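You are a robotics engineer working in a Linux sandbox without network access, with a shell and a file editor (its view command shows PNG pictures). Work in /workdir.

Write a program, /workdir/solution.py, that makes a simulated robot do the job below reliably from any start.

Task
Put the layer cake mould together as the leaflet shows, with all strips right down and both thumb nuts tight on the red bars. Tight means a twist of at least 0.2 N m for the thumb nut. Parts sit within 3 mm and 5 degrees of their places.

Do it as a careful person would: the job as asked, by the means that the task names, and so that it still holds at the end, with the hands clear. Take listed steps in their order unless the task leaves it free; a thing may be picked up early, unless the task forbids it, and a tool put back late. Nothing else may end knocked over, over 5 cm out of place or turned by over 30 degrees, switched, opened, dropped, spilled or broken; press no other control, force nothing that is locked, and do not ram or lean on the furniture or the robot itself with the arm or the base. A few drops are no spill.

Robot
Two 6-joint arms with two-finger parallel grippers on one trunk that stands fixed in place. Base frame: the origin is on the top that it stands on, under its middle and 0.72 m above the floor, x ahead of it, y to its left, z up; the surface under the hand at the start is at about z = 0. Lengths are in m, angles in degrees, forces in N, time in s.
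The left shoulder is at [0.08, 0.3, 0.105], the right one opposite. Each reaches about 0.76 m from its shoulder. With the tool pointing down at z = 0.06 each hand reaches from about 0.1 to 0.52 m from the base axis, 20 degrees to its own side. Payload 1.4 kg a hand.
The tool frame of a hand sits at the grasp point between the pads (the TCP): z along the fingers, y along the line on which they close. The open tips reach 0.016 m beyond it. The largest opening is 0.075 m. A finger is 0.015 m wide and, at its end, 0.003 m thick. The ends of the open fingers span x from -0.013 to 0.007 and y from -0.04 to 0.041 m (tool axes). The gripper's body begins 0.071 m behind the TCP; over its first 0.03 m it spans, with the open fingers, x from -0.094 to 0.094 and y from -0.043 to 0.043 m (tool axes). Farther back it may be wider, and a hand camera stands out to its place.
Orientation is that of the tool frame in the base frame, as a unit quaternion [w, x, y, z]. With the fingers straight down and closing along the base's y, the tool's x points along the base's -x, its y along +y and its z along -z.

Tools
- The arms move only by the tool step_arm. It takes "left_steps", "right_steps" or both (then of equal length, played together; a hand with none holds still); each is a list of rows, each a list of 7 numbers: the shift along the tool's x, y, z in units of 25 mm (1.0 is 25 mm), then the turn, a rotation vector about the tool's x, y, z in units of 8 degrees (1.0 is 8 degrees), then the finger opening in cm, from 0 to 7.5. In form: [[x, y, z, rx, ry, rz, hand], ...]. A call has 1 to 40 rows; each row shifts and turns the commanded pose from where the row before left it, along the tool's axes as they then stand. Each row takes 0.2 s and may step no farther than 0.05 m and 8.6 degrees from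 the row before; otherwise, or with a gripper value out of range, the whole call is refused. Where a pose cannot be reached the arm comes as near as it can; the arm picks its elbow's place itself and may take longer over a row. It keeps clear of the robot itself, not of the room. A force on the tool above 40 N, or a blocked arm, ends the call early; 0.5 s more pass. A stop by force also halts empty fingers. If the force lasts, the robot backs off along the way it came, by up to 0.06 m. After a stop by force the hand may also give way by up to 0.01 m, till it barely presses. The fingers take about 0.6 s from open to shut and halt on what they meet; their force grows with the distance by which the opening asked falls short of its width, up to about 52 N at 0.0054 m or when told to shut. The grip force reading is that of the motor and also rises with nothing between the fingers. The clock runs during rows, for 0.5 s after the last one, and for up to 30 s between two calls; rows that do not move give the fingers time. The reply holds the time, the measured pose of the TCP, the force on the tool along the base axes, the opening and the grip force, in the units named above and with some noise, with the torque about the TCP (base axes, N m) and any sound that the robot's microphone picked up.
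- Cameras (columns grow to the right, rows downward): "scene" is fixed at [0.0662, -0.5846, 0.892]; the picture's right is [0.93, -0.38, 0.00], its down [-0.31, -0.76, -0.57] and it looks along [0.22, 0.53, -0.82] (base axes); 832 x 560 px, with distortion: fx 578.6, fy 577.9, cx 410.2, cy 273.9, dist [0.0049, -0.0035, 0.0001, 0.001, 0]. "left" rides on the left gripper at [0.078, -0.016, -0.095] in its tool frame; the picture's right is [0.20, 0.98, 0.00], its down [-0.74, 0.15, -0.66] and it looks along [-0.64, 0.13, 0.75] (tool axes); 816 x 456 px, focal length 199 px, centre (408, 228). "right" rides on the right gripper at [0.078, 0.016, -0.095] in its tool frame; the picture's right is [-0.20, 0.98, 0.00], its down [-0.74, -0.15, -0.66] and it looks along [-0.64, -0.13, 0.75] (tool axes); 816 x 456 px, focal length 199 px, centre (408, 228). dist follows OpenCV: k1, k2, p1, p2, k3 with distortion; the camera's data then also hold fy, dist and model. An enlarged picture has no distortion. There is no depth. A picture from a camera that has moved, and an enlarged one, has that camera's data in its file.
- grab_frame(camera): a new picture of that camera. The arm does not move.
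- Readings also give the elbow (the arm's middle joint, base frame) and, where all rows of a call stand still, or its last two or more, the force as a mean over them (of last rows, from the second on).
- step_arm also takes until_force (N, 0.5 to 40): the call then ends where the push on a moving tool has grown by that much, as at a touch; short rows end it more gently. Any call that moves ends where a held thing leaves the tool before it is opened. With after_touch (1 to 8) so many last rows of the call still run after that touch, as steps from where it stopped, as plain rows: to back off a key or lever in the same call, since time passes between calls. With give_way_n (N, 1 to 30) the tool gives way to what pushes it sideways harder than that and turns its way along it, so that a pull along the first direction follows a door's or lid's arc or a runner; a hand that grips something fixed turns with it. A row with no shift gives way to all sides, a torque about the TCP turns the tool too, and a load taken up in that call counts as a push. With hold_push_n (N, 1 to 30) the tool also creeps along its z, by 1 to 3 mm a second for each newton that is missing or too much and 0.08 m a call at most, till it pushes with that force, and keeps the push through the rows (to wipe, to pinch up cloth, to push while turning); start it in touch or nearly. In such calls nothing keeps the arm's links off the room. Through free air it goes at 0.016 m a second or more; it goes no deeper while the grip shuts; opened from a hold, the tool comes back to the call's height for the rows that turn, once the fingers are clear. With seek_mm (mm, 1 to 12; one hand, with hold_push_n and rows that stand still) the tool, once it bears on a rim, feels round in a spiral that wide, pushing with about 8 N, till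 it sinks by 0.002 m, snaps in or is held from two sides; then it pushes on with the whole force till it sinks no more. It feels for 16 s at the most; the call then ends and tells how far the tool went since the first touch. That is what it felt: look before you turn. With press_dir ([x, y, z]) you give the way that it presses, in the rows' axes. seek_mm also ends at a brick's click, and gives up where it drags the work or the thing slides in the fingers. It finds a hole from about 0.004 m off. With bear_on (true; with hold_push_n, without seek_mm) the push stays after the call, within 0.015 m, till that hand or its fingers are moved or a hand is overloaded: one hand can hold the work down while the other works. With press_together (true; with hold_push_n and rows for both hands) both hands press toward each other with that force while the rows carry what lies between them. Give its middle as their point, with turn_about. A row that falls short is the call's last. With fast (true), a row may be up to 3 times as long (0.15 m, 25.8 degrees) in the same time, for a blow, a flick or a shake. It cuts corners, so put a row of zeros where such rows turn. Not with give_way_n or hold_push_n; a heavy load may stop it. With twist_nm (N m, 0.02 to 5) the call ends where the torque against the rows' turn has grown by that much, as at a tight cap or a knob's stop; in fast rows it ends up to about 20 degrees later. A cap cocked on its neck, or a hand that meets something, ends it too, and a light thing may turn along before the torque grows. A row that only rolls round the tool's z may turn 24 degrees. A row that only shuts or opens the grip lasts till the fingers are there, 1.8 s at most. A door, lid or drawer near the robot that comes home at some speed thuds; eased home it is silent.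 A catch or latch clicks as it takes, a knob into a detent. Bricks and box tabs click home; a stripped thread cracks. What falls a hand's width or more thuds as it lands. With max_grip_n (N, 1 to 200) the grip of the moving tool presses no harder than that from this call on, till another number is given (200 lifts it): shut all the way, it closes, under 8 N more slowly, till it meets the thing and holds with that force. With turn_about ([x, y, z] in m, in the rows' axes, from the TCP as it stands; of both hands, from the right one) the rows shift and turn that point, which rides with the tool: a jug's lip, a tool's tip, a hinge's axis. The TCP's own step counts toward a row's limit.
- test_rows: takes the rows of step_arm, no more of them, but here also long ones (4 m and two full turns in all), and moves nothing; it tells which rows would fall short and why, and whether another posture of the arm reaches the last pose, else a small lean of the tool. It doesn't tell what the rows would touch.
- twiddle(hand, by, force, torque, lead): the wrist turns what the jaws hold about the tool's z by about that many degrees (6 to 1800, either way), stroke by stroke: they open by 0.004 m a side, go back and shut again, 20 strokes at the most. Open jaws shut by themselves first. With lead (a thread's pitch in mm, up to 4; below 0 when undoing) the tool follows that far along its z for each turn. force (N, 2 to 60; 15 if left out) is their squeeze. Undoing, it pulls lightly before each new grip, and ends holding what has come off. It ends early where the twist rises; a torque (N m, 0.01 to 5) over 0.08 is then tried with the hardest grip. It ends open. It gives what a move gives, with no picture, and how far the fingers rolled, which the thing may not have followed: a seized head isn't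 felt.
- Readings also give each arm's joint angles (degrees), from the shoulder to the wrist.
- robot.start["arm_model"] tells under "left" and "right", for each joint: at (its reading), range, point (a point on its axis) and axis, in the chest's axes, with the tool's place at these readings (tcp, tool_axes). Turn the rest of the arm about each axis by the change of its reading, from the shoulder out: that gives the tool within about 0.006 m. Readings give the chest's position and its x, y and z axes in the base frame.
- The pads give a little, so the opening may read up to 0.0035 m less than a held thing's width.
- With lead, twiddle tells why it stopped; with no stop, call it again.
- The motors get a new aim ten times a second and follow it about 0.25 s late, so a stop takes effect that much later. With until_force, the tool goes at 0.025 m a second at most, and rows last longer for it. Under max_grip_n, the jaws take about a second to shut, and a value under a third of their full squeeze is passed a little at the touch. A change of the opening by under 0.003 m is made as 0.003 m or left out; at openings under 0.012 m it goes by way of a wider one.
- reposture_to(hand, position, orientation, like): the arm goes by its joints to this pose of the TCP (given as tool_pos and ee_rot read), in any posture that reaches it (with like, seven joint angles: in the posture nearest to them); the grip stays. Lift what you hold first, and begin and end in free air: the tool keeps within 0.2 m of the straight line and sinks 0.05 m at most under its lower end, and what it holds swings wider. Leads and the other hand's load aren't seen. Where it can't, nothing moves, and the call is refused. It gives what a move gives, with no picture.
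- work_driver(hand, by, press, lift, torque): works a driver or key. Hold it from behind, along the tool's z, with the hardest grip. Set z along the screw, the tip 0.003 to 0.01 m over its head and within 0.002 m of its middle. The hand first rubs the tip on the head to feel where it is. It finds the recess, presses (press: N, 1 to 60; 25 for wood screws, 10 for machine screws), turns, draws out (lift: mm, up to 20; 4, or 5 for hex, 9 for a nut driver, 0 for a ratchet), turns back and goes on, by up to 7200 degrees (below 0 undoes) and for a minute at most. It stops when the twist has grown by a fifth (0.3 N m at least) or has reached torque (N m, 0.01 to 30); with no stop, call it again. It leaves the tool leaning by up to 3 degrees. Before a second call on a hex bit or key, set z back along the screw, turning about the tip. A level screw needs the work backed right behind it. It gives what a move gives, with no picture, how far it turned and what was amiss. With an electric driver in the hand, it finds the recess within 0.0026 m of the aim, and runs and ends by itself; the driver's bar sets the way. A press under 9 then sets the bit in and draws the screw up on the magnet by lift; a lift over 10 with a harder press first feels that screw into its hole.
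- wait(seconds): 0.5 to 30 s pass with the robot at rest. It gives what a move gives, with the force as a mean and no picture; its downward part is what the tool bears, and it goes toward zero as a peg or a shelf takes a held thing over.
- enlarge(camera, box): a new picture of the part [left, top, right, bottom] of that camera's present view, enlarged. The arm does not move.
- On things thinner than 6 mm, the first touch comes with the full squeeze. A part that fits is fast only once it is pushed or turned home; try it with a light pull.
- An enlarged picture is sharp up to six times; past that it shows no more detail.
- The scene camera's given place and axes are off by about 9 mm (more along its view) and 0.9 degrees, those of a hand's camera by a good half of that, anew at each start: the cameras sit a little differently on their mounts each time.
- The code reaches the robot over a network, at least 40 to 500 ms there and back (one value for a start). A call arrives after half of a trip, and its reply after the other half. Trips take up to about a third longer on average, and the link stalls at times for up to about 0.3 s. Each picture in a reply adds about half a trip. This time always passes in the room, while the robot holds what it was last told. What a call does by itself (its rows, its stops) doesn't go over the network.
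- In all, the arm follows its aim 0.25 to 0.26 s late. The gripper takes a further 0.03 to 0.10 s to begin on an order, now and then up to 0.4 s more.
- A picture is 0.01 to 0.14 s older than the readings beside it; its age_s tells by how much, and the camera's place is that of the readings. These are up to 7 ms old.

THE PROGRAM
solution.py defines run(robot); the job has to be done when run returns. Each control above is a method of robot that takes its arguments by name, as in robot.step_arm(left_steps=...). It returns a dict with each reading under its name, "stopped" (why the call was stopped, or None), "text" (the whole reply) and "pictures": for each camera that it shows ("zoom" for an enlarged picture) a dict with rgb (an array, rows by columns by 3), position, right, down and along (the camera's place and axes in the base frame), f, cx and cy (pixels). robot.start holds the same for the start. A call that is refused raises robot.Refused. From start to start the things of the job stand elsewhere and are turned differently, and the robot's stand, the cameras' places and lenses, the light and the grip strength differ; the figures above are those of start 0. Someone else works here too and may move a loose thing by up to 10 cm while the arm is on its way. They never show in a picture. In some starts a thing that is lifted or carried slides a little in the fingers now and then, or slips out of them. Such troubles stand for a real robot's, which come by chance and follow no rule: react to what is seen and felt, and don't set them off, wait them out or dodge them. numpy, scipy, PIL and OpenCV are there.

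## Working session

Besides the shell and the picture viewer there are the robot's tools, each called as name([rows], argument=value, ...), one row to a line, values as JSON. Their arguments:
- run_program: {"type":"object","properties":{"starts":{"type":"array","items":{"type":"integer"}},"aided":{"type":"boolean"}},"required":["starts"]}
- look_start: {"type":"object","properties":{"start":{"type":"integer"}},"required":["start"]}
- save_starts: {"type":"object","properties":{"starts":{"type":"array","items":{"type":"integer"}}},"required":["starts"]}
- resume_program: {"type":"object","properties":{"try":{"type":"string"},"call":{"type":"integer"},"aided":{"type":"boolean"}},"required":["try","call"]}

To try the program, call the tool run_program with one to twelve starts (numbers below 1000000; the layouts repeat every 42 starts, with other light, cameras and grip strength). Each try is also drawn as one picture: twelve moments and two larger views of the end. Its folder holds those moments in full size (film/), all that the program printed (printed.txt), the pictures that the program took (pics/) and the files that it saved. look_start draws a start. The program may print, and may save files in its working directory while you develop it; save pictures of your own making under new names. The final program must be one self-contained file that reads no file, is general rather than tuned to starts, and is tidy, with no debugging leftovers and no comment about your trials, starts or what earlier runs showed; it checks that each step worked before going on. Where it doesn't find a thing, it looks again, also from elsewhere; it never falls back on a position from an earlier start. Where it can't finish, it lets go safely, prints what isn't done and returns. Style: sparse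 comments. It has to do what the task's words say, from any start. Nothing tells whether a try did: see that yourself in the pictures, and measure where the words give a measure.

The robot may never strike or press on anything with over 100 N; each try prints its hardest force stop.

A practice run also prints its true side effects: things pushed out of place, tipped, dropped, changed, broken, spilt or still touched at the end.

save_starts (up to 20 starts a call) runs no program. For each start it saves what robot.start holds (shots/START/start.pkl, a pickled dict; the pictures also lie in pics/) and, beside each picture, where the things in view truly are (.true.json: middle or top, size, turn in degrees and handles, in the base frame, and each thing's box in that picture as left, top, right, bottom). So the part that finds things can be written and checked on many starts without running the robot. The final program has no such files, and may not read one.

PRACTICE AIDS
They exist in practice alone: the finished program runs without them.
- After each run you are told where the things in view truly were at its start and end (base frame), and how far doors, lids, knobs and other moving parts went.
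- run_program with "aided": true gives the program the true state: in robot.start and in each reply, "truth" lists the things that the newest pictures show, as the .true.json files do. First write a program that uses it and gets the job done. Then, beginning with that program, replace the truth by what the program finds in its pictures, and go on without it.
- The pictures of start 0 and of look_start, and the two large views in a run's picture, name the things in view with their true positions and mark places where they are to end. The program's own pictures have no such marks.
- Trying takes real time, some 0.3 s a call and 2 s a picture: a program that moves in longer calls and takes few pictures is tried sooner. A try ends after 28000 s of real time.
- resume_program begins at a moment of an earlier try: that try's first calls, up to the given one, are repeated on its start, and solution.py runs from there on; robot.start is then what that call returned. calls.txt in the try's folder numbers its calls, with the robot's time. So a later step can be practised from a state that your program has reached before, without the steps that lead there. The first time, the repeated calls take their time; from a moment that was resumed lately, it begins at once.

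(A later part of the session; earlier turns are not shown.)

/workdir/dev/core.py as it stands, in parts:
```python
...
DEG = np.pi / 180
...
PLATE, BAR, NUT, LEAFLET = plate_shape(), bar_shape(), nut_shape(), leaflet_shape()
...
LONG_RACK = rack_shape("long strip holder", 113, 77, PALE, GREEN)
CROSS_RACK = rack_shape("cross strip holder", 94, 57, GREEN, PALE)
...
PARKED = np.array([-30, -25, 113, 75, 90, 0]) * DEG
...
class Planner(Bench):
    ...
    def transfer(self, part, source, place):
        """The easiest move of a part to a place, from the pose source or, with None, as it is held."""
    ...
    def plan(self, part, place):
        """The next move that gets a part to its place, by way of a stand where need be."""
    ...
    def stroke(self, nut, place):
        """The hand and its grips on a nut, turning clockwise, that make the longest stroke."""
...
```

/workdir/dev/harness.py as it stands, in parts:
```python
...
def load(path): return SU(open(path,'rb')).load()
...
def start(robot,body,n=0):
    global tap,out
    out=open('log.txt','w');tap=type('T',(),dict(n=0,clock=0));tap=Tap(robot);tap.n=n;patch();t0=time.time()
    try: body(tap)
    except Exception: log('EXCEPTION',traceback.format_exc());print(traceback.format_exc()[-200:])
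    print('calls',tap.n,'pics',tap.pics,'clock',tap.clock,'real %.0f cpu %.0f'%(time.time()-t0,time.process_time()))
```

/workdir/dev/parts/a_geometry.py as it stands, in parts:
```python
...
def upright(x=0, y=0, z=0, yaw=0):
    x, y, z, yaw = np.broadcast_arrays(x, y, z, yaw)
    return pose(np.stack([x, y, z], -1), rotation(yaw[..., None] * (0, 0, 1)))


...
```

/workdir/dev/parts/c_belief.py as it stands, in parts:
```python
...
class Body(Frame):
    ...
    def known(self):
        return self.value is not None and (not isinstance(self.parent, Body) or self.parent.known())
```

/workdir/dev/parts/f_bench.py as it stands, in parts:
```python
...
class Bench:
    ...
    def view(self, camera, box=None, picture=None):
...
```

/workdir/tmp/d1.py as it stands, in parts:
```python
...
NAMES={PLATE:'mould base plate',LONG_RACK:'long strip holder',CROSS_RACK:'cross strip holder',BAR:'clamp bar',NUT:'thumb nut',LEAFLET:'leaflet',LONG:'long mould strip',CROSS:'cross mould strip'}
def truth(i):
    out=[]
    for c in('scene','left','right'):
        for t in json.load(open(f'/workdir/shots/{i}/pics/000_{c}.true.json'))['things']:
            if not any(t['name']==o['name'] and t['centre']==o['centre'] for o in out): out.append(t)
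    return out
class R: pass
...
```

```bash
cd /workdir/dev; cat parts/g_plan.py
```

```text
# Planning

EASE = np.array([0, 0, 12, 5, 0, 0]) * DEG   # further margin to the limits in free air
PINCH = np.array([-0.5, 0, 13])              # where the pads meet, in the tool frame


def grip_pose(z, offset, lean):
    """The tool's pose in a part's frame that pinches it at height z."""
    downward = np.diag([1.0, -1, -1]) @ rotation(np.multiply.outer(lean, (0, DEG, 0)))
    return upright(-offset, 0, z) @ pose(axes=downward) @ pose(-PINCH)


def raised(poses, heights):
    return upright(z=np.reshape(heights, (-1,) + (1,) * (poses.ndim - 2))) @ poses


class Kind:
    """How one kind of part is gripped, how far it is lifted out and from where it is lowered."""

    def __init__(self, width, opening, z, offsets, rise, hover, turns=2):
        self.width, self.opening, self.z, self.rise, self.hover = width, opening, z, rise, hover
        offset, lean = grid(offsets, range(-35, 36, 5)).T
        self.grips, self.costs = grip_pose(z, offset, lean), (lean / 20) ** 2 + 0.3 * (offset != offsets[0])
        self.turns = upright(yaw=np.arange(turns) * 2 * np.pi / turns)


KINDS = {LONG: Kind(5, 20, 31, (16, -16, 28, -28), 15, 7),
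         CROSS: Kind(5, 20, 29, (0, 45, -45), 15, 44),
         BAR: Kind(22, 38, 7, (10, 0, -10), 10, 27),
         NUT: Kind(30, 44, 7, (0,), 10, 17, 24)}


class Place(NamedTuple):
    """Where a part can rest: on a base, or with none on the table."""
    base: Body
    value: np.ndarray

    def world(self):
        return self.base.world() @ self.value if self.base else self.value


class Move(NamedTuple):
    cost: float
    hand: Hand = None
    grip: np.ndarray = None
    place: Place = None


def cheapest(moves):
    return min(moves, key=lambda move: move.cost, default=Move(np.inf))


class Planner(Bench):
    def load_points(self, hand, opening):
        """Points on the fingers and on what they hold, in the tool frame."""
        points = [*hand.finger_points(opening)]
        points += [finger.shape.points[::2] + (0, side * opening / 2, 0)
                   for finger, side in zip(hand.fingers, (-1, 1))]
        if hand.held:
            points.append(mapped(hand.held.value, hand.held.shape.points[::4]))
        return np.vstack(points)

    def room(self, hand, q, opening, ignore=(), floor=0.0, alone=False):
        """How far the arm keeps off everything else at these joint angles."""
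        centres, radii = hand.spheres(q)
        points = mapped(hand.poses(q), self.load_points(hand, opening))
        centres = np.concatenate([centres[..., 3:, :], points], -2)
        radii = np.r_[radii[3:], np.zeros(points.shape[-2])]
        room = np.minimum(centres[..., 2] - floor, norm(centres[..., :2], axis=-1) - 45)
        if not self.leaflet.known():
            room = np.minimum(room, 520 - centres[..., 0])
        other = self.hands[hand is self.hands[0]]
        for centre, radius in zip(*(array[::2] for array in other.spheres(PARKED if alone else other.arm.q))):
            room = np.minimum(room, norm(centres - centre, axis=-1) - radius - 15)
        for body in self.bodies():
            if body not in ignore and body is not hand.held:
                local, boxes = mapped(inv(body.world()), centres), body.shape.boxes
                if body.shape not in (PLATE, LEAFLET):
                    boxes = [(boxes[:, 0].min(0), boxes[:, 1].max(0))]
                for low, high in boxes:
                    room = np.minimum(room, norm(local - np.clip(local, low, high), axis=-1))
        return (room - radii).min(-1)

    def strain(self, hand, q):
        """A cost that grows as joints near their limits."""
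        margins = np.minimum(q - hand.arm.low, hand.arm.high - q) / (np.array([20, 20, 35, 10, 20, 20]) * DEG)
        return (np.maximum(0, 1 - margins) ** 2).sum(-1)

    def rate(self, hand, goals, rise, opening, ignore):
        """The cost of working at these tool poses with a straight way up of rise."""
        q, miss = hand.angles(raised(goals, (0, rise, rise + 30)))
        costs = np.full(goals.shape[:-2], np.inf)
        fine = (miss[:2] < 0.3).all(0)
        if fine.any():
            q = q[:, fine]
            room = self.room(hand, q[0], opening, ignore, alone=True)
            wide = self.room(hand, q[0], opening, set(self.bodies()) - {self.leaflet}, -99, alone=True)
            tight = np.where((room < 1.5) | (wide < 8), np.inf, 1 / np.maximum(room, 1) + 15 / np.maximum(wide, 1))
            costs[fine] = self.strain(hand, q[:2]).max(0) + miss[2, fine] / 20 + tight
        return costs

    def transfer(self, part, source, place):
        """The easiest move of a part to a place, from the pose source or, with None, as it is held."""
        kind, moves = KINDS[part.shape], []
        ignore = [part, self.plate] if part.shape in (BAR, NUT) else [part]
        for hand in self.hands:
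            if source is not None:
                grips = kind.grips
                picking = kind.costs + self.rate(hand, source @ kind.turns[:, None] @ grips,
                                                 kind.rise, kind.opening, ignore)
            elif hand.held is part:
                grips, picking = inv(part.value)[None], np.zeros((1, 1))
            else:
                continue
            held, hand.held = hand.held, None
            placing = self.rate(hand, place.world() @ kind.turns[:, None] @ grips,
                                kind.hover if place.base else kind.rise, kind.opening, ignore)
            hand.held = held
            costs = picking.min(0) + placing.min(0)
            best = costs.argmin()
            before, after = kind.turns[[picking[:, best].argmin(), placing[:, best].argmin()]]
            moves.append(Move(costs[best], hand, before @ grips[best],
                              Place(place.base, place.value @ after @ inv(before))))
        return cheapest(moves)

    def stands(self, part):
        """Free places where a part can be set down to be gripped anew."""
        if part.shape in (LONG, CROSS):
            return [place for place in self.places[part.shape] + self.slots[part.shape]
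                    if place.base.known() and self.occupant(part.shape, place) in (None, part)]
        spots = upright(*grid(range(180, 460, 35), range(-420, 421, 35)).T)
        ground = np.vstack([circle(radius, 0, 16) for radius in np.linspace(0, 25 + part.shape.boxes.max(), 6)])
        view = self.overview
        labels = view.lookup(view.label, view.pixels(mapped(inv(view.camera.world()) @ spots, ground)), OTHER)
        free = (labels == TABLE).mean(1) > 0.97
        for body in set(self.bodies()) - {part}:
            local = mapped(inv(body.world()) @ spots, ground)[..., :2]
            free &= ~((local > body.shape.boxes.min((0, 1))[:2]) & (local < body.shape.boxes.max((0, 1))[:2])).all(2).any(1)
        chosen = []
        for spot in sorted(spots[free], key=lambda spot: norm(spot[:2, 3] - (300, 0))):
            if all(norm(spot[:2, 3] - other[:2, 3]) > 100 for other in chosen):
                chosen.append(spot)
        return [Place(None, spot @ upright(yaw=yaw * DEG)) for spot in chosen[:6]
                for yaw in ((0, 45, 90, 135) if part.shape is BAR else (0,))]

    def occupant(self, shape, place):
        return next((part for part in self.parts_on(place.base) if part.shape is shape
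                     and norm(part.value[:2, 3] - place.value[:2, 3]) < 12), None)

    def plan(self, part, place):
        """The next move that gets a part to its place, by way of a stand where need be."""
        source = None if any(hand.held is part for hand in self.hands) else part.world()
        moves = [self.transfer(part, source, place)]
        if moves[0].cost > 7:
            for stand in self.stands(part):
                move = self.transfer(part, source, stand)
                if move.cost < np.inf:
                    moves.append(move._replace(cost=move.cost + 3 + self.transfer(part, stand.world(), place).cost))
        if cheapest(moves).cost == np.inf:
            raise Trouble(f"no hand can bring the {part.shape.name} to its place")
        return cheapest(moves)

    def stroke(self, nut, place):
        """The hand and its grips on a nut, turning clockwise, that make the longest stroke."""
        best = (0, None, None)
        for hand in self.hands:
            for lean in range(-30, 31, 5):
                grips = upright(yaw=np.arange(720, 0, -10) * DEG) @ grip_pose(KINDS[NUT].z, 0, lean)
                q, miss = hand.angles(raised(place.world() @ grips, (0, 8)), slack=-EASE / 3)
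                fine = (miss < 0.3).all(0)
                fine[fine] = self.room(hand, q[0, fine], KINDS[NUT].opening, self.nuts + self.bars + [self.plate],
                                       alone=True) > 8
                length = 0
                for last, good in enumerate(fine):
                    length = (length + 1) * good
                    worth = length - abs(lean) / 5 + 2 * (hand is self.active)
                    if length > 3 and worth > best[0]:
                        best = worth, hand, grips[last + 1 - length:last + 1]
        if not best[0]:
            raise Trouble("no hand can turn the thumb nut")
        return best[1:]

    def column(self, hand, q, height):
        """Joint angles that take the tool straight up to this height, leaning it off the limits."""
        start = hand.poses(q)
        rise = max(0.0, height - start[2, 3])
        heights = np.linspace(0, rise, 2 + int(rise / 10))
        return hand.angles(raised(start, heights), q, lever=60.0,
                           slack=-np.outer(np.minimum(heights / 40, 1), EASE))[0]

    def route(self, hand, goal):
        """The postures that lead straight up from here, and those across to above the goal."""
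        floor = STUD_TOP + 8 + 2 * np.sqrt(hand.tool.doubt_from(None)[2, 2])
        for height in range(110, 260, 15):
            up, end = self.column(hand, hand.arm.q, height), self.column(hand, goal, height)[-1]
            for retreat in (0, 12, 24, 36):
                middle = (up[-1] + end) / 2 + np.array([0, -1, 1, 0, 0, 0]) * retreat * DEG
                across = np.vstack([np.linspace(up[-1], middle, 12), np.linspace(middle, end, 12)])
                if self.room(hand, across, hand.opening, floor=floor).min() > 10:
                    return up, [middle, end][not retreat:]
        raise Trouble(f"the {hand.side} arm has no free way")

    def vantage(self, hand, points, used):
        """A posture from which the hand's camera sees these points well, unlike those used."""
        turn, shoulder, tilt, roll = grid(range(-60, 91, 15), (-20, 0, 20, 40), (8, 18, 30), range(-100, 101, 50)).T
        q = np.c_[turn, shoulder, 102 - shoulder - tilt,
                  78 + 0 * turn, 90 + 0 * turn, roll] * DEG
        local = mapped(inv(hand.poses(q) @ hand.camera.value), points)
        u, v = np.moveaxis(local[..., :2] / np.maximum(local[..., 2:], 1), -1, 0)
        seen = (abs(u) < 1.8) & (abs(v) < 1) & ((v < -0.25) | (abs(u) > 0.9))
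        worth = seen.mean(1) - norm(local.mean(1), axis=1) / 1500
        for other in used:
            worth -= 0.5 * np.exp(-(norm(q - other, axis=1) / (45 * DEG)) ** 2)
        q = q[np.argsort(-worth)[:150]]
        q = q[self.room(hand, q, hand.opening, floor=STUD_TOP) > 30]
        if not len(q):
            raise Trouble(f"the {hand.side} arm has no room to look from")
        return q[0]
```

```bash
cd /workdir/dev; cat parts/h_job.py; cat harness.py
```

```text
# The job

SLIDE = spread(0.7, 0.05, 0.7, 0.15, 0.7, 0.05)   # of a part in the fingers
CREEP = spread(0.4, 0.4, 0, 0, 0, 0.15)           # of a thing on the table
SETTLING = spread(0.7, 0.7, 0.7, 1.5, 0.7, 0.5)   # of a part that is let go
PITCH, TWIST = 1.25, 0.38                         # the studs' thread; N m to tighten to


class Job(Planner):
    def look(self, camera):
        return self.hide_fingers(self.view(camera))

    def travel(self, hand, goal):
        """Takes the hand over everything to above the goal posture."""
        up, across = self.route(hand, goal)
        if abs(up[-1] - up[0]).max() > DEG:
            hand.follow(up, 25 if up[0, 2] > 55 * DEG else 8)
        for q in across:
            hand.swing(q)
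        hand.follow(across[-1:])

    def descend(self, hand, goal):
        """Comes straight down to the goal pose."""
        q, miss = hand.angles(goal, hand.arm.q, slack=2 * DEG)
        if miss > 2:
            raise Trouble(f"the {hand.side} arm can't reach")
        path = self.column(hand, q, hand.tool.world()[2, 3])[::-1]
        if norm(hand.poses(path[0])[:2, 3] - hand.tool.world()[:2, 3]) > 25:
            raise Trouble("the work has moved")
        hand.follow(path, 10)

    def park(self, hand):
        if abs(hand.arm.q - PARKED).max() > 5 * DEG:
            self.travel(hand, PARKED)

    def use(self, hand):
        self.park(self.hands[hand is self.hands[0]])
        self.active = hand

    def tour(self, hand, points, count):
        """Views of these points from as many different postures."""
        self.use(hand)
        used = []
        for _ in range(count):
            used.append(self.vantage(hand, points, used))
            self.travel(hand, used[-1])
            if not hand.calibrated and hand.gap > 70:
                hand.calibrated = self.fit_fingers(hand)
            yield self.look(hand.camera)

    def look_down(self):
        for hand in self.hands:
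            self.park(hand)
        self.overview = self.look(self.scene)
        self.scan(self.overview)

    def survey(self):
        self.look_down()
        for hand in self.hands:
            hand.calibrated = self.fit_fingers(hand)
            place = self.plate.world() if self.plate.known() else self.plate.last
            for view in self.tour(hand, mapped(place, PLATE.patches[0][0]), 4):
                self.scan(view)

    def find(self, body):
        """Looks for a thing from above, then with the hands where it was, then all over the table."""
        if not body.known():
            self.look_down()
        areas = [body.last[:3, 3] + circle(100, 0, 12), *(circle(150, 0, 12) + (400, y, 0) for y in (300, -300, 0))]
        for points in areas:
            for hand in sorted(self.hands, key=lambda hand: norm(hand.arm.stand[:3, 3] - points.mean(0))):
                if not body.known():
                    for view in self.tour(hand, points, 2):
                        self.scan(view)
        if not body.known():
            raise Trouble(f"the {body.shape.name} is not to be found")

    def check(self, hand, base):
        """Takes a picture of the base, which must be where it is thought to be, and of what is held."""
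        view, held = self.look(hand.camera), [hand.held] if hand.held else []
        for part in held:
            if not hand.holds(KINDS[part.shape].width):
                raise Trouble(f"the {part.shape.name} has slipped out")
            part.loosen(SLIDE)
            if not self.confirm(view, part) and not self.refit(view, part, SLIDE * (6, 2, 6, 2, 12, 2)):
                raise Trouble(f"the {part.shape.name} can't be made out in the fingers")
        if base is None:
            return None, view
        base.loosen(CREEP)
        fit = self.confirm(view, base)
        if not fit:
            base.loosen(ON_TABLE * (0.5, 0.5, 0, 0, 0, 0.5))
            fit = self.confirm(view, base)
        if not fit:
            base.forget()
            self.search(view, base)
            raise Trouble(f"the {base.shape.name} is not where it was")
        return fit, view

    def pick(self, hand, part, grip):
        kind, base = KINDS[part.shape], part.parent or part
        depth = part.shape.height - kind.z + 8
        self.use(hand)
        self.travel(hand, hand.angles(part.world() @ grip)[0])
        hand.opening = kind.opening
        self.check(hand, base)
        self.descend(hand, raised(part.world() @ grip, depth)[0])
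        fit, _ = self.check(hand, base)
        if fit.support(part) < 0.4:
            raise Trouble(f"the {part.shape.name} is not where it was")
        hand.follow(hand.straight(part.world() @ grip), 6)
        hand.settle(part.world() @ grip, 2.0)
        hand.grip(0)
        if not hand.holds(kind.width):
            hand.grip(kind.opening)
            raise Trouble(f"the fingers missed the {part.shape.name}")
        part.attach(hand.tool)
        hand.held = part
        part.loosen(spread(0.5, 1, 0.5, 2, 0.5, 1.5))
        rows = [1, 3, 5]
        self.belief.measure((adjoint(part.value) @ part.jacobian_from(hand.tool))[rows],
                            -untwist(part.value @ grip)[rows], (0.2, 0.7 * DEG, 0.3 * DEG))
        hand.follow(hand.straight(raised(hand.tool.world(), kind.rise)[0]), 6)

    def aim(self, hand, place, height):
        """The tool's pose that holds its part so high over the place."""
        return raised(place.world(), height)[0] @ inv(hand.held.value)

    def offset(self, part, place):
        """How the part lies against the place, in the place's axes, whichever way round it is."""
        offsets = untwist(inv(place.world()) @ part.world() @ KINDS[part.shape].turns)
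        return offsets[abs(offsets[:, 5]).argmin()]

    def seated(self, part, place):
        offset = self.offset(part, place)
        return norm(offset[:2]) < 2.8 and offset[2] < (9 if part.shape is NUT else 1) and norm(offset[3:5]) < 4 * DEG

    def line_up(self, hand, place, hover):
        for _ in range(5):
            hand.settle(self.aim(hand, place, hover), 0.8)
            self.check(hand, place.base)
            offset = self.offset(hand.held, place)
            if norm(offset[:2]) + hand.held.shape.boxes.max() / 2 * abs(offset[5]) * (hand.held.shape is not NUT) < 1:
                break

    def lower(self, hand, place):
        """Lowers the part by stages until it sinks no more under a light push."""
        height = self.offset(hand.held, place)[2]
        floor = 7 if hand.held.shape is NUT and place.base else 0
        for _ in range(8):
            goal = max(height - 16, floor - (1 if height > floor + 2 else 9))
            hand.follow(hand.straight(self.aim(hand, place, goal)), 3, free=False)
            before, height = height, self.offset(hand.held, place)[2]
            self.note("lowered", hand, hand.held, place)
            if goal < floor - 1 or height > before - 1.5:
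                break
        hand.relax()

    def put(self, hand, place):
        part = hand.held
        kind = KINDS[part.shape]
        hover = kind.hover if place.base else kind.rise
        self.use(hand)
        self.travel(hand, hand.angles(self.aim(hand, place, 0))[0])
        self.check(hand, place.base)
        self.descend(hand, self.aim(hand, place, hover + 3))
        for attempt in range(5):
            trial = Place(place.base, place.value @ upright(*circle(1.2 * (attempt > 1), 0, 3)[attempt % 3]))
            if place.base:
                self.line_up(hand, trial, hover)
            self.lower(hand, trial)
            self.check(hand, place.base)
            self.note("seen", hand, part, place)
            if not place.base or self.seated(part, place):
                return self.release(hand, place)
            hand.follow(hand.straight(self.aim(hand, place, hover + 1)), 6)
        raise Trouble(f"the {part.shape.name} does not go in")

    def release(self, hand, place):
        part = hand.held
        kind = KINDS[part.shape]
        hand.grip(kind.opening)
        part.attach(place.base)
        hand.held = None
        part.loosen(SETTLING)
        hand.follow(hand.straight(raised(hand.tool.world(), part.shape.height - kind.z + 8)[0]), 6)
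        fit, view = self.check(hand, place.base or part)
        if fit.support(part) < 0.5 and not self.refit(view, part, 4 * SETTLING):
            raise Trouble(f"the {part.shape.name} did not stay")
        self.note("released", hand, part, place)

    def note(self, *arguments):
        pass

    def install(self, part, place):
        """Moves a part until it sits in its place."""
        for _ in range(8):
            try:
                for body in (self.plate, part.parent if isinstance(part.parent, Body) else part):
                    self.find(body)
                move = self.plan(part, place)
                if not move.hand.held:
                    self.pick(move.hand, part, move.grip)
                self.put(move.hand, move.place)
                if self.seated(part, place):
                    return
            except Trouble as trouble:
                print("Once more, as", trouble)
                self.recover()
        raise Trouble(f"a {part.shape.name} is not in its place")

    def recover(self):
        for hand in self.hands:
            if hand.held and not hand.holds(KINDS[hand.held.shape].width):
                hand.held.forget()
                hand.held = None
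                raise Trouble("dropped")

    def screw(self, nut, place):
        """Turns a nut down stroke by stroke until the twist twice stops the hand."""
        hand, grips = self.stroke(nut, place)
        feed = np.linspace(0, PITCH * (len(grips) - 1) / 36, len(grips))

        def path():
            height = np.clip(self.offset(nut, place)[2], 0, 8)
            return hand.angles(upright(z=np.maximum(height - feed, 0)) @ place.world() @ grips)[0]

        self.use(hand)
        hand.opening = KINDS[NUT].opening
        self.travel(hand, path()[len(grips) // 2])
        self.check(hand, self.plate)
        self.descend(hand, raised(hand.poses(path()[len(grips) // 2]), 4)[0])
        stops = 0
        for _ in range(int(10 / feed[-1]) + 4):
            back = path()
            hand.follow(back[norm(back - hand.arm.q, axis=1).argmin()::-1], turn=15)
            nut.loosen(spread(0.1, 0.1, 1, 0.2, 0.2, 0))
            self.check(hand, self.plate)
            self.note("stroke", hand, nut, place)
            forth = path()
            hand.settle(hand.poses(forth[0]), 2.5)
            hand.grip(0)
            gripped = hand.holds(KINDS[NUT].width)
            stopped = gripped and hand.follow(forth, turn=3 if stops else 7.5, free=False, twist_nm=TWIST)
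            hand.relax() if stopped else None
            hand.grip(KINDS[NUT].opening)
            stops = stops + 1 if stopped and "torque" in stopped else 0
            if stops > 1 and self.offset(nut, place)[2] < 1.5:
                hand.follow(hand.straight(raised(hand.tool.world(), 12)[0]), 6)
                return
        raise Trouble("a thumb nut does not get tight")

    def assemble(self):
        self.survey()
        for parts in (self.longs, self.crosses, self.bars, self.nuts):
            self.stage(parts)

    def stage(self, parts):
        parts, places = list(parts), list(self.places[parts[0].shape])
        while parts:
            for body in (self.plate, *(part.parent or part for part in parts)):
                self.find(body)
            costs = np.array([[self.transfer(part, part.world(), place).cost for place in places] for part in parts])
            rows, columns = linear_sum_assignment(np.minimum(costs, 20))
            hardest = costs[rows, columns].argmax()
            part, place = parts.pop(rows[hardest]), places.pop(columns[hardest])
            self.install(part, place)
            if part.shape is NUT:
                self.screw(part, place)


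"""development wrapper: logs, overlays, snapshots"""
import sys,time,pickle,os,traceback,glob,builtins
sys.path.insert(0,'/workdir/dev')
import numpy as np,cv2,core
from core import *
np.set_printoptions(precision=2,suppress=True,linewidth=200)
NAMES={'base plate':'mould base plate','long strip':'long mould strip','cross strip':'cross mould strip'}
U=np.repeat([1,DEG],3)
class Tap:
    def __init__(s,robot):
        s.r=robot;s.start=robot.start;s.Refused=robot.Refused;s.n=0;s.truth=robot.start.get('truth');s.clock=0;s.pics=0;s.last=None;s.seen={}
        s.watch(s.truth)
    def watch(s,truth):
        for t in truth or ():
            if 'mould strip' in t['name']: continue
            c=np.array(t['centre'])*1e3;old=s.seen.setdefault(t['name'],[])
            if not any(norm(c-o)<3 for o in old):
                if c[2]<15 or t['name'] not in('thumb nut','clamp bar'):
                    if len(old)>=(2 if t['name'] in('thumb nut','clamp bar') else 1): log('TRUTH moved',t['name'],c,t['yaw'],t['tilt'],'was',old[-1] if len(old)==1 else old)
                    old.append(c)
    def __getattr__(s,name):
        f=getattr(s.r,name)
        def call(**k):
            try: r=f(**k)
            except s.Refused as e: log('REFUSED',name,e);raise
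            s.n+=1;s.clock=r.get('clock',s.clock);s.last=r
            if r.get('pictures'): s.pics+=1
            if r.get('truth') and r.get('pictures'): s.truth=r['truth'];s.watch(s.truth)
            extra=[l for l in r['text'].split('\n') if l.strip() and not l.startswith(('clock','left_','right_','chest','left joints allow','right joints allow','stopped'))]
            if name not in('grab_frame','enlarge') and (extra or r['stopped']): log('TEXT',name,r['stopped'],extra)
            return r
        return call
tap=None;out=None;job=None
def log(*a): print(f'[{tap.n:4d} {tap.clock:6.1f}]',*a,file=out,flush=True)
def overlay(view,outlines,tag):
    im=cv2.resize(view.image.astype(np.uint8)[:,:,::-1],None,fx=1.5,fy=1.5,interpolation=cv2.INTER_CUBIC)
    for o in outlines.values():
        if not o.body.known(): continue
        uv=view.pixels(mapped(o.body.seen_from(view.camera),o.points))
        for p,k in zip(uv,o.weights): cv2.circle(im,tuple(np.clip(np.rint(((p+.5)*1.5-.5)*4),-1e5,1e5).astype(int).tolist()),3,(0,255,255) if k>.4 else (255,0,255),-1,cv2.LINE_AA,2)
    cs,_=cv2.findContours(view.hidden,cv2.RETR_LIST,cv2.CHAIN_APPROX_SIMPLE);cv2.drawContours(im,[(c*1.5).astype(np.int32) for c in cs],-1,(255,128,0),1)
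    cv2.imwrite(f'o{tap.n:04d}_{tag}.jpg',im,[1,80])
def truth_of(body):
    if not tap.truth: return None
    c=mapped(body.world(),np.array([[0,0,body.shape.boxes[:,1,2].max()/2]]))[0]
    ts=[t for t in tap.truth if t['name']==NAMES.get(body.shape.name,body.shape.name)]
    return min(ts,key=lambda t:norm(np.array(t['centre'])*1e3-c)) if ts else None
def patch():
    fe=core.fit_edges
    def fit_edges(view,bodies,solids,blur):
        r=fe(view,bodies,solids,blur);fit_edges.last=(view,r,blur);return r
    core.fit_edges=fit_edges
    cf=Bench.confirm
    def confirm(self,view,body,*a,**k):
        W=body.value;b=self.blur(view,body);ok=cf(self,view,body,*a,**k);_,r,blur=fit_edges.last
        log('  confirm' if ok else '  CONFIRM-NOT',view.camera.name,body.shape.name,'blur %.1f'%b,'sup %.2f chi %.0f'%(r.support(body,self.parts_on(body)),r.surprise),'moved',untwist(inv(W)@body.value)/U,' '.join('%s%.2f/%d'%(o.body.shape.name[0],r.support(o.body),len(o.points)) for o in r.outlines.values()))
        if not ok or not isinstance(body.parent,Frame): overlay(view,r.outlines,body.shape.name.replace(' ','')[:9])
        return ok
    Bench.confirm=confirm
    def wrap(cls,name,after=None,before=None):
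        f=getattr(cls,name)
        def g(self,*a,**k):
            if before: before(self,*a,**k)
            r=f(self,*a,**k)
            if after: after(self,r,*a,**k)
            return r
        setattr(cls,name,g)
    wrap(Bench,'fit_fingers',lambda j,ok,h:log('fingers',h.side,ok,untwist(h.camera.value@inv(h.camera.nominal))/U))
    wrap(Bench,'refit',lambda j,ok,v,b,*a,**k:log('REFIT',b.shape.name,ok,untwist(b.value)/U))
    wrap(Hand,'swing',lambda h,r,q:log('  swing',h.side,q/DEG,'miss',(q-h.arm.q)/DEG,'sag',h.sag/DEG))
    wrap(Hand,'follow',lambda h,r,p,*a,**k:log('  follow',h.side,'miss',(p[-1]-h.arm.q)/DEG,untwist(inv(h.poses(p[-1]))@h.tool.world())/U,'F',h.force,'gap %.1f'%h.gap))
    wrap(Hand,'settle',lambda h,r,g,*a,**k:log('  settle',h.side,untwist(inv(g)@h.tool.world())/U))
    wrap(Hand,'grip',lambda h,r,o,*a,**k:log('  grip',h.side,o,'gap %.1f'%h.gap,tap.last[h.side+'_grip_force']))
    wrap(Job,'plan',lambda j,r,p,*a,**k:log('plan',p.shape.name,'%.2f'%r.cost,r.hand.side,'lean %.0f'%(np.arcsin(np.hypot(*r.grip[:2,2]))/DEG),r.grip[:3,3],'to',r.place.base and r.place.base.shape.name,r.place.value[:3,3]))
    wrap(Job,'stroke',lambda j,r,*a:log('plan stroke',r[0].side,len(r[1]),'lean %.0f'%(np.arcsin(np.hypot(*r[1][0,:2,2]))/DEG)))
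    wrap(Job,'survey',lambda j,r:report(j))
    for n in('install','screw','recover'): wrap(Job,n,None,lambda j,*a,n=n:snapshot(j,n,a))
    def note(self,tag,hand,part,place):
        t=truth_of(part) if tag!='lowered' else None
        log(tag,part.shape.name,'off',self.offset(part,place)/U,'F',hand.force,'gap %.1f'%hand.gap,*(('truth',t['centre'],t['yaw'],t['tilt'],t['foot_top_z']) if t else ()))
    Job.note=note
    wrap(Job,'check',lambda j,r,h,b:h.held and log('  held',untwist(inv(pose(axes=np.diag([1.,-1,-1])))@h.held.value)/U))
    def pr(*a): log('PRINT',*a);builtins.print(f'[{tap.n}]',*a)
    core.print=pr
class SP(pickle.Pickler):
    def persistent_id(s,o):
        if isinstance(o,Tap): return 'tap'
        if isinstance(o,Shape) and o.name!='finger': return o.name
class SU(pickle.Unpickler):
    def persistent_load(s,n):
        return tap if n=='tap' else next(v for v in vars(core).values() if isinstance(v,Shape) and v.name==n)
def snapshot(job,tag='',args=()):
    job.args=args
    with open(f'state{tap.n:04d}.pkl','wb') as f: SP(f).dump(job)
    log('SNAPSHOT',tag)
def load(path): return SU(open(path,'rb')).load()
def report(job):
    for b in job.loose:
        if b.known():
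            W=b.world();t=truth_of(b);log('at',b.shape.name,W[:3,3],'yaw %.1f'%(np.arctan2(W[1,0],W[0,0])/DEG),'truth',t and (t['centre'],t['yaw']))
        else: log('UNKNOWN',b.shape.name)
    for h in job.hands: log(h.side,'offsets',h.arm.value/DEG,'base',untwist(inv(h.arm.stand)@h.arm.parent.value)/U,'mount',untwist(h.camera.value@inv(h.camera.nominal))/U)
def start(robot,body,n=0):
    global tap,out
    out=open('log.txt','w');tap=type('T',(),dict(n=0,clock=0));tap=Tap(robot);tap.n=n;patch();t0=time.time()
    try: body(tap)
    except Exception: log('EXCEPTION',traceback.format_exc());print(traceback.format_exc()[-200:])
    print('calls',tap.n,'pics',tap.pics,'clock',tap.clock,'real %.0f cpu %.0f'%(time.time()-t0,time.process_time()))
```

```bash
cd /workdir; cat tmp/p1.py; cat solution.py; cat shots/8/pics/*scene*.true.json | head -c 3000; ls shots/8 shots/8/pics
```

```text
from d1 import *
def world(i,rng=None):
    r=R();r.start=pickle.load(open(f'/workdir/shots/{i}/start.pkl','rb'));B=Planner(r);tr=truth(i)
    for sh in (PLATE,LONG_RACK,CROSS_RACK,BAR,NUT,LEAFLET):
        for b,t in zip([b for b in B.loose if b.shape is sh],[t for t in tr if t['name']==NAMES[sh]]):
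            b.value=upright(t['centre'][0]*1e3,t['centre'][1]*1e3,0,t['yaw']*DEG)
            if sh is LEAFLET: b.value=upright(t['centre'][0]*1e3,t['centre'][1]*1e3,0,((t['yaw']+180)%180-90)*DEG)@upright(-96.5)
    if not B.leaflet.known(): B.leaflet.value=upright(600,B.plate.value[1,3])
    for h in B.hands:
        h.arm.q=PARKED+[-35*DEG,0,0,0,0,0]
        if rng: h.arm.value=np.r_[rng.normal(size=6)*[2,1.2,1.5,3,.5,3],np.zeros(6)]*DEG
    return B
if __name__=='__main__':
  for i in range(42):
    B=world(i);s=f'{i:2d} ';t0=time.time();P=B.plate.world();flips=upright(yaw=np.array([0,np.pi]))
    leans=range(-30,31,5)
    jobs=[(p,upright(0,y,GROOVE_FLOOR),grips(31,(16,-16,28,-28),leans),15,8,18) for p,y in zip(B.longs,GROOVES)]
    jobs+=[(p,upright(x,0,14,np.pi/2),grips(29,(0,45,-45),leans),15,45,18) for p,x in zip(B.crosses,NOTCHES)]
    jobs+=[(p,upright(x,0,48,np.pi/2),grips(6,(10,0,-10),leans),10,28,36) for p,x in zip(B.bars,STUDS)]
    jobs+=[(p,upright(x,0,64),grips(6,(0,),range(-40,41,10),range(0,360,30)),10,18,44) for p,x in zip(B.nuts,STUDS)]
    for part,T,(G,c),lift,hover,op in jobs:
        if not part.known(): s+='|   ?      ';continue
        best=(np.inf,'-',0,0,0)
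        tg=P@T@(flips if part.shape is not NUT else upright(yaw=np.arange(12)*30*DEG));info=''
        for h in B.hands:
            a=B.rate(h,part.world()@G,lift,op,[part]);b=B.rate(h,tg[:,None]@G,hover,op,[part]+([B.plate] if part.shape in(NUT,BAR) else [])).min(0);k=(a+b+c).argmin();info+='%d%d '%(np.isfinite(a).any(),np.isfinite(b).any())
            if (a+b+c)[k]<best[0]: best=((a+b+c)[k],h.side[0],np.arcsin(G[k][2,0])/DEG)
        s+='|%4.1f %s %3.0f'%best[:3] if best[1]!='-' else '|** '+info+'*'
        part.value=T;part.parent=B.plate
    print(s,'%.0f'%(time.time()-t0),flush=True)
import sys; sys.path.insert(0,'/workdir/dev')
import harness as H
from core import *
def body(robot):
    job=H.load('/workdir/runs/021_start8/state0348.pkl')
    hand=job.hands[1]
    def tell(tag,pic):
        r=robot.last; s=''
        if pic:
            t=robot.grab_frame(camera='right')['truth']
            n=[x for x in t if x['name']=='thumb nut' and x['centre'][2]>.05][0]; p=[x for x in t if 'base' in x['name']][0]
            s=(n['yaw'],p['yaw'],p['centre'])
        H.log(tag,'j6 %.1f'%(hand.arm.q[5]/DEG),'lag',((hand.command-hand.arm.q)/DEG),r['right_wrist_torque'],'gap %.1f'%hand.gap,s)
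    poses=grips(7,(0,),(0,),range(720,0,-10))[0]
    P=job.plate.world()@upright(-88,0,63)@poses
    q,miss=hand.angles(P)
    i=int(abs(q-hand.arm.q).sum(1)[:40].argmin()); H.log(i,q[i]/DEG,hand.arm.q/DEG)
    for rep in range(2):
        for k in range(1,24):
            if rep==0 and k<8 and k!=7: continue
            hand.follow(q[i+k:i+k+1] if (rep or k>7) else q[i+1:i+8],free=False); tell(k,k%4==3)
            if abs(hand.command-hand.arm.q)[5]>14*DEG: return
        hand.send([hand.arm.q]); hand.grip(42); hand.follow(q[i:i+24][::-1]); hand.grip(0)
def run(robot): H.start(robot,body,348)
{"time_s": 0.0, "things": [{"name": "mould base plate", "centre": [0.22, -0.045, 0.039], "size": [0.23, 0.18, 0.077], "yaw": 123.0, "tilt": 0, "foot_top_z": [0.0, 0.077], "box": [337, 266, 463, 405]}, {"name": "long mould strip", "centre": [0.221, 0.238, 0.031], "size": [0.204, 0.005, 0.044], "yaw": -94.0, "tilt": 0, "foot_top_z": [0.009, 0.053], "box": [208, 402, 329, 516]}, {"name": "long mould strip", "centre": [0.261, 0.236, 0.031], "size": [0.204, 0.005, 0.044], "yaw": -94.0, "tilt": 0, "foot_top_z": [0.009, 0.053], "box": [191, 385, 311, 494]}, {"name": "long mould strip", "centre": [0.301, 0.233, 0.031], "size": [0.204, 0.005, 0.044], "yaw": -94.0, "tilt": 0, "foot_top_z": [0.009, 0.053], "box": [227, 369, 294, 432]}, {"name": "long mould strip", "centre": [0.341, 0.231, 0.031], "size": [0.204, 0.005, 0.044], "yaw": -94.0, "tilt": 0, "foot_top_z": [0.009, 0.053], "box": [217, 352, 279, 412]}, {"name": "cross mould strip", "centre": [0.175, -0.341, 0.029], "size": [0.166, 0.005, 0.04], "yaw": -77.0, "tilt": 0, "foot_top_z": [0.009, 0.049], "box": [508, 206, 541, 270]}, {"name": "cross mould strip", "centre": [0.214, -0.332, 0.029], "size": [0.166, 0.005, 0.04], "yaw": -77.0,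 "tilt": 0, "foot_top_z": [0.009, 0.049], "box": [488, 188, 527, 262]}, {"name": "cross mould strip", "centre": [0.253, -0.324, 0.029], "size": [0.166, 0.005, 0.04], "yaw": -77.0, "tilt": 0, "foot_top_z": [0.009, 0.049], "box": [467, 182, 508, 253]}, {"name": "clamp bar", "centre": [0.407, -0.329, 0.008], "size": [0.16, 0.022, 0.016], "yaw": 90.0, "tilt": 0, "foot_top_z": [0.0, 0.016], "box": [395, 159, 455, 214]}, {"name": "clamp bar", "centre": [0.497, -0.202, 0.008], "size": [0.16, 0.022, 0.016], "yaw": 89.0, "tilt": 0, "foot_top_z": [0.0, 0.016], "box": [315, 173, 381, 230]}, {"name": "thumb nut", "centre": [0.471, -0.054, 0.008], "size": [0.03, 0.03, 0.016], "yaw": -18.0, "tilt": 0, "foot_top_z": [0.0, 0.016], "box": [294, 245, 311, 261]}, {"name": "thumb nut", "centre": [0.523, 0.085, 0.008], "size": [0.03, 0.03, 0.016], "yaw": 67.0, "tilt": 0, "foot_top_z": [0.0, 0.016], "box": [216, 278, 235, 294]}, {"name": "long strip holder", "centre": [0.281, 0.235, 0.011], "size": [0.226, 0.154, 0.021], "yaw": -94.0, "tilt": 0, "foot_top_z": [0.0, 0.021], "box": [163, 351, 341, 532]}, {"name": "cross strip holder", "centre": [0.214, -0.332, 0.011], "size": [0.188, 0.114, 0.021], "yaw": -77.0, "tilt": 0, "foot_top_z": [0.0, 0.021], "box": [457, 185, 541, 282]}, {"name": "sieve", "centre": [0.67, -0.49, 0.046], "size": [0.347, 0.17, 0.093], "yaw": -100.0, "tilt": 0, "foot_top_z": [0.0, 0.093], "handles": [[0.651, -0.596, 0.061]], "box": [311, 55, 424, 120]}, {"name": "leaflet", "centre": [0.682, -0.011, 0.133], "size": [0.42, 0.193, 0.265], "yaw": -88.0, "tilt": 0, "foot_top_z": [0.0, 0.265], "box": [27, 31, 322, 312]}]}shots/8:
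pics
start.pkl

shots/8/pics:
000_left.json
000_left.png
000_left.true.json
000_right.json
000_right.png
000_right.true.json
000_scene.json
000_scene.png
000_scene.true.json
```

```bash
cd /workdir; cat tmp/d1.py | head -30; cat > tmp/p2.py <<'E'
from d1 import *
import sys
def world(i,rng=None):
    r=R();r.start=pickle.load(open(f'/workdir/shots/{i}/start.pkl','rb'));B=Planner(r);tr=truth(i)
    for sh in (PLATE,LONG_RACK,CROSS_RACK,BAR,NUT,LEAFLET):
        for b,t in zip([b for b in B.loose if b.shape is sh],[t for t in tr if t['name']==NAMES[sh]]):
            b.value=upright(t['centre'][0]*1e3,t['centre'][1]*1e3,0,t['yaw']*DEG)
            if sh is LEAFLET: b.value=upright(t['centre'][0]*1e3,t['centre'][1]*1e3,0,((t['yaw']+180)%180-90)*DEG)@upright(-96.5)
    if not B.leaflet.known(): B.leaflet.value=upright(600,B.plate.value[1,3])
    B.overview=B.view(B.scene,picture=r.start['pictures']['scene'])
    for h in B.hands:
        h.arm.q=PARKED.copy()
        if rng: h.arm.value=np.r_[rng.normal(size=6)*[2,1.2,1.5,3,.5,3],np.zeros(6)]*DEG
    return B
def lean(G): return np.arcsin(np.hypot(*G[:2,2]))/DEG
if __name__=='__main__':
  for i in eval(sys.argv[1]):
    B=world(i);s=f'{i:2d} ';t0=time.time()
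    for parts in (B.longs,B.crosses,B.bars,B.nuts):
        parts=[p for p in parts if p.known()];places=list(B.places[parts[0].shape]) if parts else [];s+='||'
        while parts:
            costs=np.array([[B.transfer(p,p.world(),pl).cost for pl in places] for p in parts])
            rows,cols=linear_sum_assignment(np.minimum(costs,20));h=costs[rows,cols].argmax()
            part,place=parts.pop(rows[h]),places.pop(cols[h])
            for k in range(3):
                try: m=B.plan(part,place)
                except Trouble: s+=' ***';part.parent,part.value=place;break
                s+=' %.1f%s%.0f'%(m.cost,m.hand.side[0],lean(m.grip));part.parent,part.value=m.place
                if m.place.base is place.base and norm(m.place.value[:3,3]-place.value[:3,3])<1: break
                s+='>'
            if part.shape is NUT:
                try: h,G=B.stroke(part,place);s+='(%s %d %.0f)'%(h.side[0],len(G),lean(G[0]))
                except Trouble: s+='(***)'
    print(s,'%.0f'%(time.time()-t0),flush=True)
E
cd tmp; export OMP_NUM_THREADS=1 OPENBLAS_NUM_THREADS=1; (python p2.py 'range(0,42,2)' > p2a.txt 2>&1 & python p2.py 'range(1,42,2)' > p2b.txt 2>&1; wait); cat p2a.txt p2b.txt | sort -n
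```

```text
import sys,time,pickle,json; sys.path.insert(0,'/workdir/dev')
from core import *
import core
np.set_printoptions(precision=2,suppress=True,linewidth=200)
NAMES={PLATE:'mould base plate',LONG_RACK:'long strip holder',CROSS_RACK:'cross strip holder',BAR:'clamp bar',NUT:'thumb nut',LEAFLET:'leaflet',LONG:'long mould strip',CROSS:'cross mould strip'}
def truth(i):
    out=[]
    for c in('scene','left','right'):
        for t in json.load(open(f'/workdir/shots/{i}/pics/000_{c}.true.json'))['things']:
            if not any(t['name']==o['name'] and t['centre']==o['centre'] for o in out): out.append(t)
    return out
class R: pass
def err(b,tr):
    W=b.world();p=W[:2,3] if b.shape is not LEAFLET else mapped(W,np.array([[96,0,0.]]))[0,:2]
    c=[t for t in tr if t['name']==NAMES[b.shape]]
    if not c: return 0,0
    t=min(c,key=lambda t:norm(np.array(t['centre'][:2])*1e3-p))
    y=(np.arctan2(W[1,0],W[0,0])/DEG-t['yaw']+(90 if b.shape is LEAFLET else 0)+90)%180-90
    return norm(np.array(t['centre'][:2])*1e3-p),0 if b.shape is NUT else y
if __name__=='__main__':
  cam=sys.argv[1]
  for i in (map(int,sys.argv[2:]) if len(sys.argv)>2 else range(44)):
    r=R();r.start=pickle.load(open(f'/workdir/shots/{i}/start.pkl','rb'));B=Bench(r);tr=truth(i);t0=time.time()
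    c={'scene':B.scene,'left':B.hands[0].camera,'right':B.hands[1].camera}[cam]
    v=B.hide_fingers(B.view(c,picture=r.start['pictures'][cam]));s=f'{i:2d} '
    for b in B.loose:
        if B.search(v,b): e=err(b,tr);s+='|%3.0f%4.0f %.2f %.1f%s'%(*e,B.support.get(b,0),v.likeness(b.shape,b.world()),'!' if e[0]>35 or abs(e[1])>6 else ' ')
        else: s+='|'+' '*17
    print(s,'%.1fs'%(time.time()-t0),flush=True)
 0 || 0.8l5 0.5l5 0.5l0 0.4l0|| 0.6r5 0.6r5 0.6r5|| 1.1r5 0.7r0|| 1.7r10(r 25 0) 0.9l0(l 24 0) 20
 1 || 1.6r15 1.3r15 1.3l10 0.8l5|| 0.6r5 0.6r5 0.6r5|| 0.9r5 0.7r0|| 3.8l30(r 26 5) 1.5r10(r 24 0) 19
 2 || 0.3l0 0.3l0 0.3l0 0.3l0|| 1.0r10 0.7r10 0.7r5|| 2.8r20 1.0r5|| 1.1l10(l 23 0) 0.6l0(l 24 0) 17
 3 || 0.3l0 0.3l0 0.3l0 0.3l0|| 1.0r10 0.7r5 0.7r5|| 1.8r15 1.1r5|| 1.0l0(l 24 0) 0.8l0(l 24 0) 24
 4 || 0.6l0 0.4l0 0.3l0 0.3l0|| 0.6r5 0.6r5 0.6r5|| 0.9r5 0.9r0|| 1.9l15(r 24 0) 0.9l5(r 25 0) 25
 5 || 0.5l0 0.4l0 0.4l0 0.3l0|| 1.1l5 1.0r5 0.9r10|| *** 1.6r15|| 1.1l0(l 20 15) 0.6l0(l 24 0) 28
 6 || 1.9r20 1.3l10 0.9l5 0.7l5|| 0.6r5 0.6r5 0.6r5|| 0.8r5 0.8r0|| 2.5l15(r 24 0) 1.1r5(r 24 0) 20
 7 || 1.1r5 0.7r10 0.7r5 0.6r5|| 0.6r5 0.6r5 0.6r5|| 0.9r0 0.7r0|| 2.5r20(r 23 5) 1.4r5(r 25 0) 22
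 8 || 0.6l5 0.5l5 0.4l0 0.3l0|| 0.7r5 0.6r5 0.6r5|| 1.2r0 0.7r0|| 2.2l15(l 25 0) 0.9r5(r 24 0) 22
 9 || 3.4l25 1.2l10 0.9l5 0.4l5|| 1.4r15 0.6r5 0.6r5|| 1.9r15 0.7r0|| 3.6l30(r 24 0) 1.6l15(l 16 10) 17
10 || 0.3l0 0.3l0 0.3l0 0.3l0|| 1.5l10 1.0l5 0.8l5|| 2.2r20 1.8l15|| 1.0l0(l 24 0) 0.6l0(l 25 0) 24
11 || 0.3l0 0.3l0 0.3l0 0.3l0|| 1.1l5 0.9l10 0.8l5|| 3.1l25 1.5l5|| 0.6l0(l 24 0) 0.6l0(l 25 0) 18
12 || 0.8l5 0.7l10 0.5l5 0.5l5|| 3.4r25 1.8r15 1.1r10|| 6.0r35 1.5r15|| 2.9l20(l 14 30) 0.6l0(l 24 0) 28
13 || 1.5r15 1.1l10 0.6l5 0.4l5|| 0.6r5 0.6r5 0.6r5|| 1.0r0 0.8r0|| 1.6r10(r 24 0) 1.0l5(r 25 0) 23
14 || 2.5r25 1.9l20 1.2l10 0.8l5|| 1.3r15 0.7r10 0.6r5|| 2.8r25 0.8r0|| 2.2r20(r 14 20) 1.5l10(r 25 5) 26
15 || 0.6l5 0.4l5 0.3l0 0.3l0|| 2.6l25 1.2r15 0.6r5|| 4.4r30 0.8r0|| 1.2l10(l 18 10) 0.9l5(l 24 0) 27
16 || 0.3l0 0.3l0 0.3l0 0.3l0|| 1.1l10 0.9l10 0.7l5|| 4.0l30 3.5r25|| 0.7l0(l 26 5) 0.6l0(l 24 0) 16
17 || 0.4l5 0.4l0 0.3l0 0.3l0|| 1.4r15 0.7r10 0.6r5|| 2.6r20 0.8r5|| 1.8l15(r 24 0) 0.5l0(l 24 0) 20
18 || 1.4r15 0.5l5 0.4l0 0.3l0|| 0.6r5 0.6r5 0.6r5|| 1.0r0 0.7r0|| 1.8r15(r 27 5) 1.0l10(r 24 0) 23
19 || 2.2l20 2.1r20 1.2l10 0.7l5|| 0.8r10 0.6r5 0.6r5|| 1.5r5 0.7r0|| 4.0l30(r 24 0) 1.7l15(r 16 15) 21
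20 || 1.2l10 0.7l5 0.4l5 0.3l0|| 1.4r15 0.8r10 0.6r5|| 2.9r25 0.8r5|| 2.7l20(l 15 30) 0.8l5(l 24 0) 27
21 || 2.1l20 1.3l10 0.9l5 0.7l5|| 1.2r10 0.7r10 0.6r5|| 2.8r20 0.8r5|| 4.0l30(r 15 25) 0.9l5(r 24 0) 29
22 || 0.8l10 0.7l5 0.7l10 0.7l10|| 0.6r5 0.6r5 0.6r5|| 1.4r5 0.8r0|| 1.5l5(l 24 0) 0.6r0(r 26 5) 19
23 || 0.3l0 0.3l0 0.3l0 0.3l0|| 1.2l10 1.0l5 0.9l10|| 3.2r25 2.6l20|| 0.8l5(l 24 0) 0.5l0(l 25 0) 22
24 || 1.0l10 1.0l0 0.8l5 0.7l5|| 0.7r5 0.6r5 0.6r5|| 1.1r0 0.7r0|| 1.2l5(r 24 0) 1.0r5(r 26 0) 26
25 || 1.5l15 0.8l5 0.4l5 0.3l0|| 2.0l15 1.9l15 1.0r15|| 4.9l35 1.0r10|| 2.2l20(l 14 25) 0.6l5(l 24 0) 22
26 || 0.3l0 0.3l0 0.3l0 0.3l0|| 1.3l5 0.7l5 0.6l5|| 3.7l25 0.8l0|| 0.8l0(l 25 5) 0.6l0(l 24 0) 26
27 || 0.4l0 0.3l0 0.3l0 0.3l0|| 1.1l10 1.1l10 1.0r10|| 3.3l25 1.5r10|| 1.7l10(l 24 5) 0.8l0(l 24 0) 19
28 || 0.9l10 0.8l5 0.7l10 0.7l5|| 0.6r5 0.6r5 0.6r5|| 1.1r0 0.9r5|| 2.8r25(r 24 0) 0.6l0(l 24 0) 17
29 || 2.6r25 2.1l20 1.1l10 0.7l5|| 0.7r10 0.6r5 0.6r5|| 1.4r15 0.7r0|| 3.2r25(r 23 5) 2.1r15(r 24 0) 16
30 || 0.5l0 0.5l0 0.4l0 0.4l0|| 0.9r5 0.6r5 0.6r5|| 2.1r10 1.0r5|| 1.1l5(l 16 20) 0.6l0(l 24 0) 17
31 || 0.4l5 0.3l0 0.3l0 0.3l0|| 1.4r15 1.0r10 0.8r10|| 2.9r25 1.1r10|| 2.3l20(l 17 10) 0.6l0(l 24 0) 17
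32 || 0.8l5 0.7l10 0.5l5 0.4l5|| 1.2r10 1.1l15 1.0l10|| 3.0r25 1.9r15|| 2.7l25(r 16 30) 0.5l0(l 24 0) 17
33 || 1.6r15 1.1r10 0.6l5 0.3l0|| 0.6r5 0.6r5 0.6r5|| 0.9r0 0.8r0|| 2.3r20(r 23 5) 1.7l15(r 25 0) 18
34 || 0.4l5 0.3l0 0.3l0 0.3l0|| 1.1r10 0.8r10 0.7r5|| 2.3r20 0.9r5|| 1.8l10(l 24 5) 0.6l0(l 24 0) 22
35 || 1.8l15 0.8l5 0.5l5 0.3l0|| 0.7r5 0.6r5 0.6r5|| 1.3r10 0.8r0|| 2.7l20(r 24 5) 1.0l10(r 25 0) 20
36 || 0.7l5 0.6l10 0.5l5 0.4l5|| 2.4r20 1.0l5 0.8l5|| 3.8r30 2.0l5|| 3.5l30(l 15 25) 3.2l30(l 24 0) 26
37 || 0.4l0 0.4l0 0.3l0 0.3l0|| 0.7r5 0.7r10 0.6r5|| 1.4r15 1.1r0|| 1.4l5(l 24 0) 0.7l0(r 20 5) 17
38 || 0.7l5 0.3l0 0.3l0 0.3l0|| 1.8l15 1.8l15 0.7r10|| 4.0l30 0.8r5|| 1.0l10(l 23 5) 0.7l5(l 24 0) 17
39 || 0.7l10 0.3l0 0.3l0 0.3l0|| 2.0l20 1.3r15 0.8r10|| 3.6l25 0.9r5|| 1.6l10(l 21 5) 0.7l0(l 24 0) 17
40 || 1.1r10 1.0l10 0.9r5 0.8r10|| 0.6r5 0.6r5 0.6r5|| 0.9r0 0.7r0|| 1.4r10(r 24 0) 0.8r5(r 25 0) 22
41 || 0.3l0 0.3l0 0.3l0 0.3l0|| 0.8r10 0.7r10 0.6r5|| 2.5r20 1.0r5|| 1.4l5(l 24 0) 0.7l0(l 25 0) 15
```

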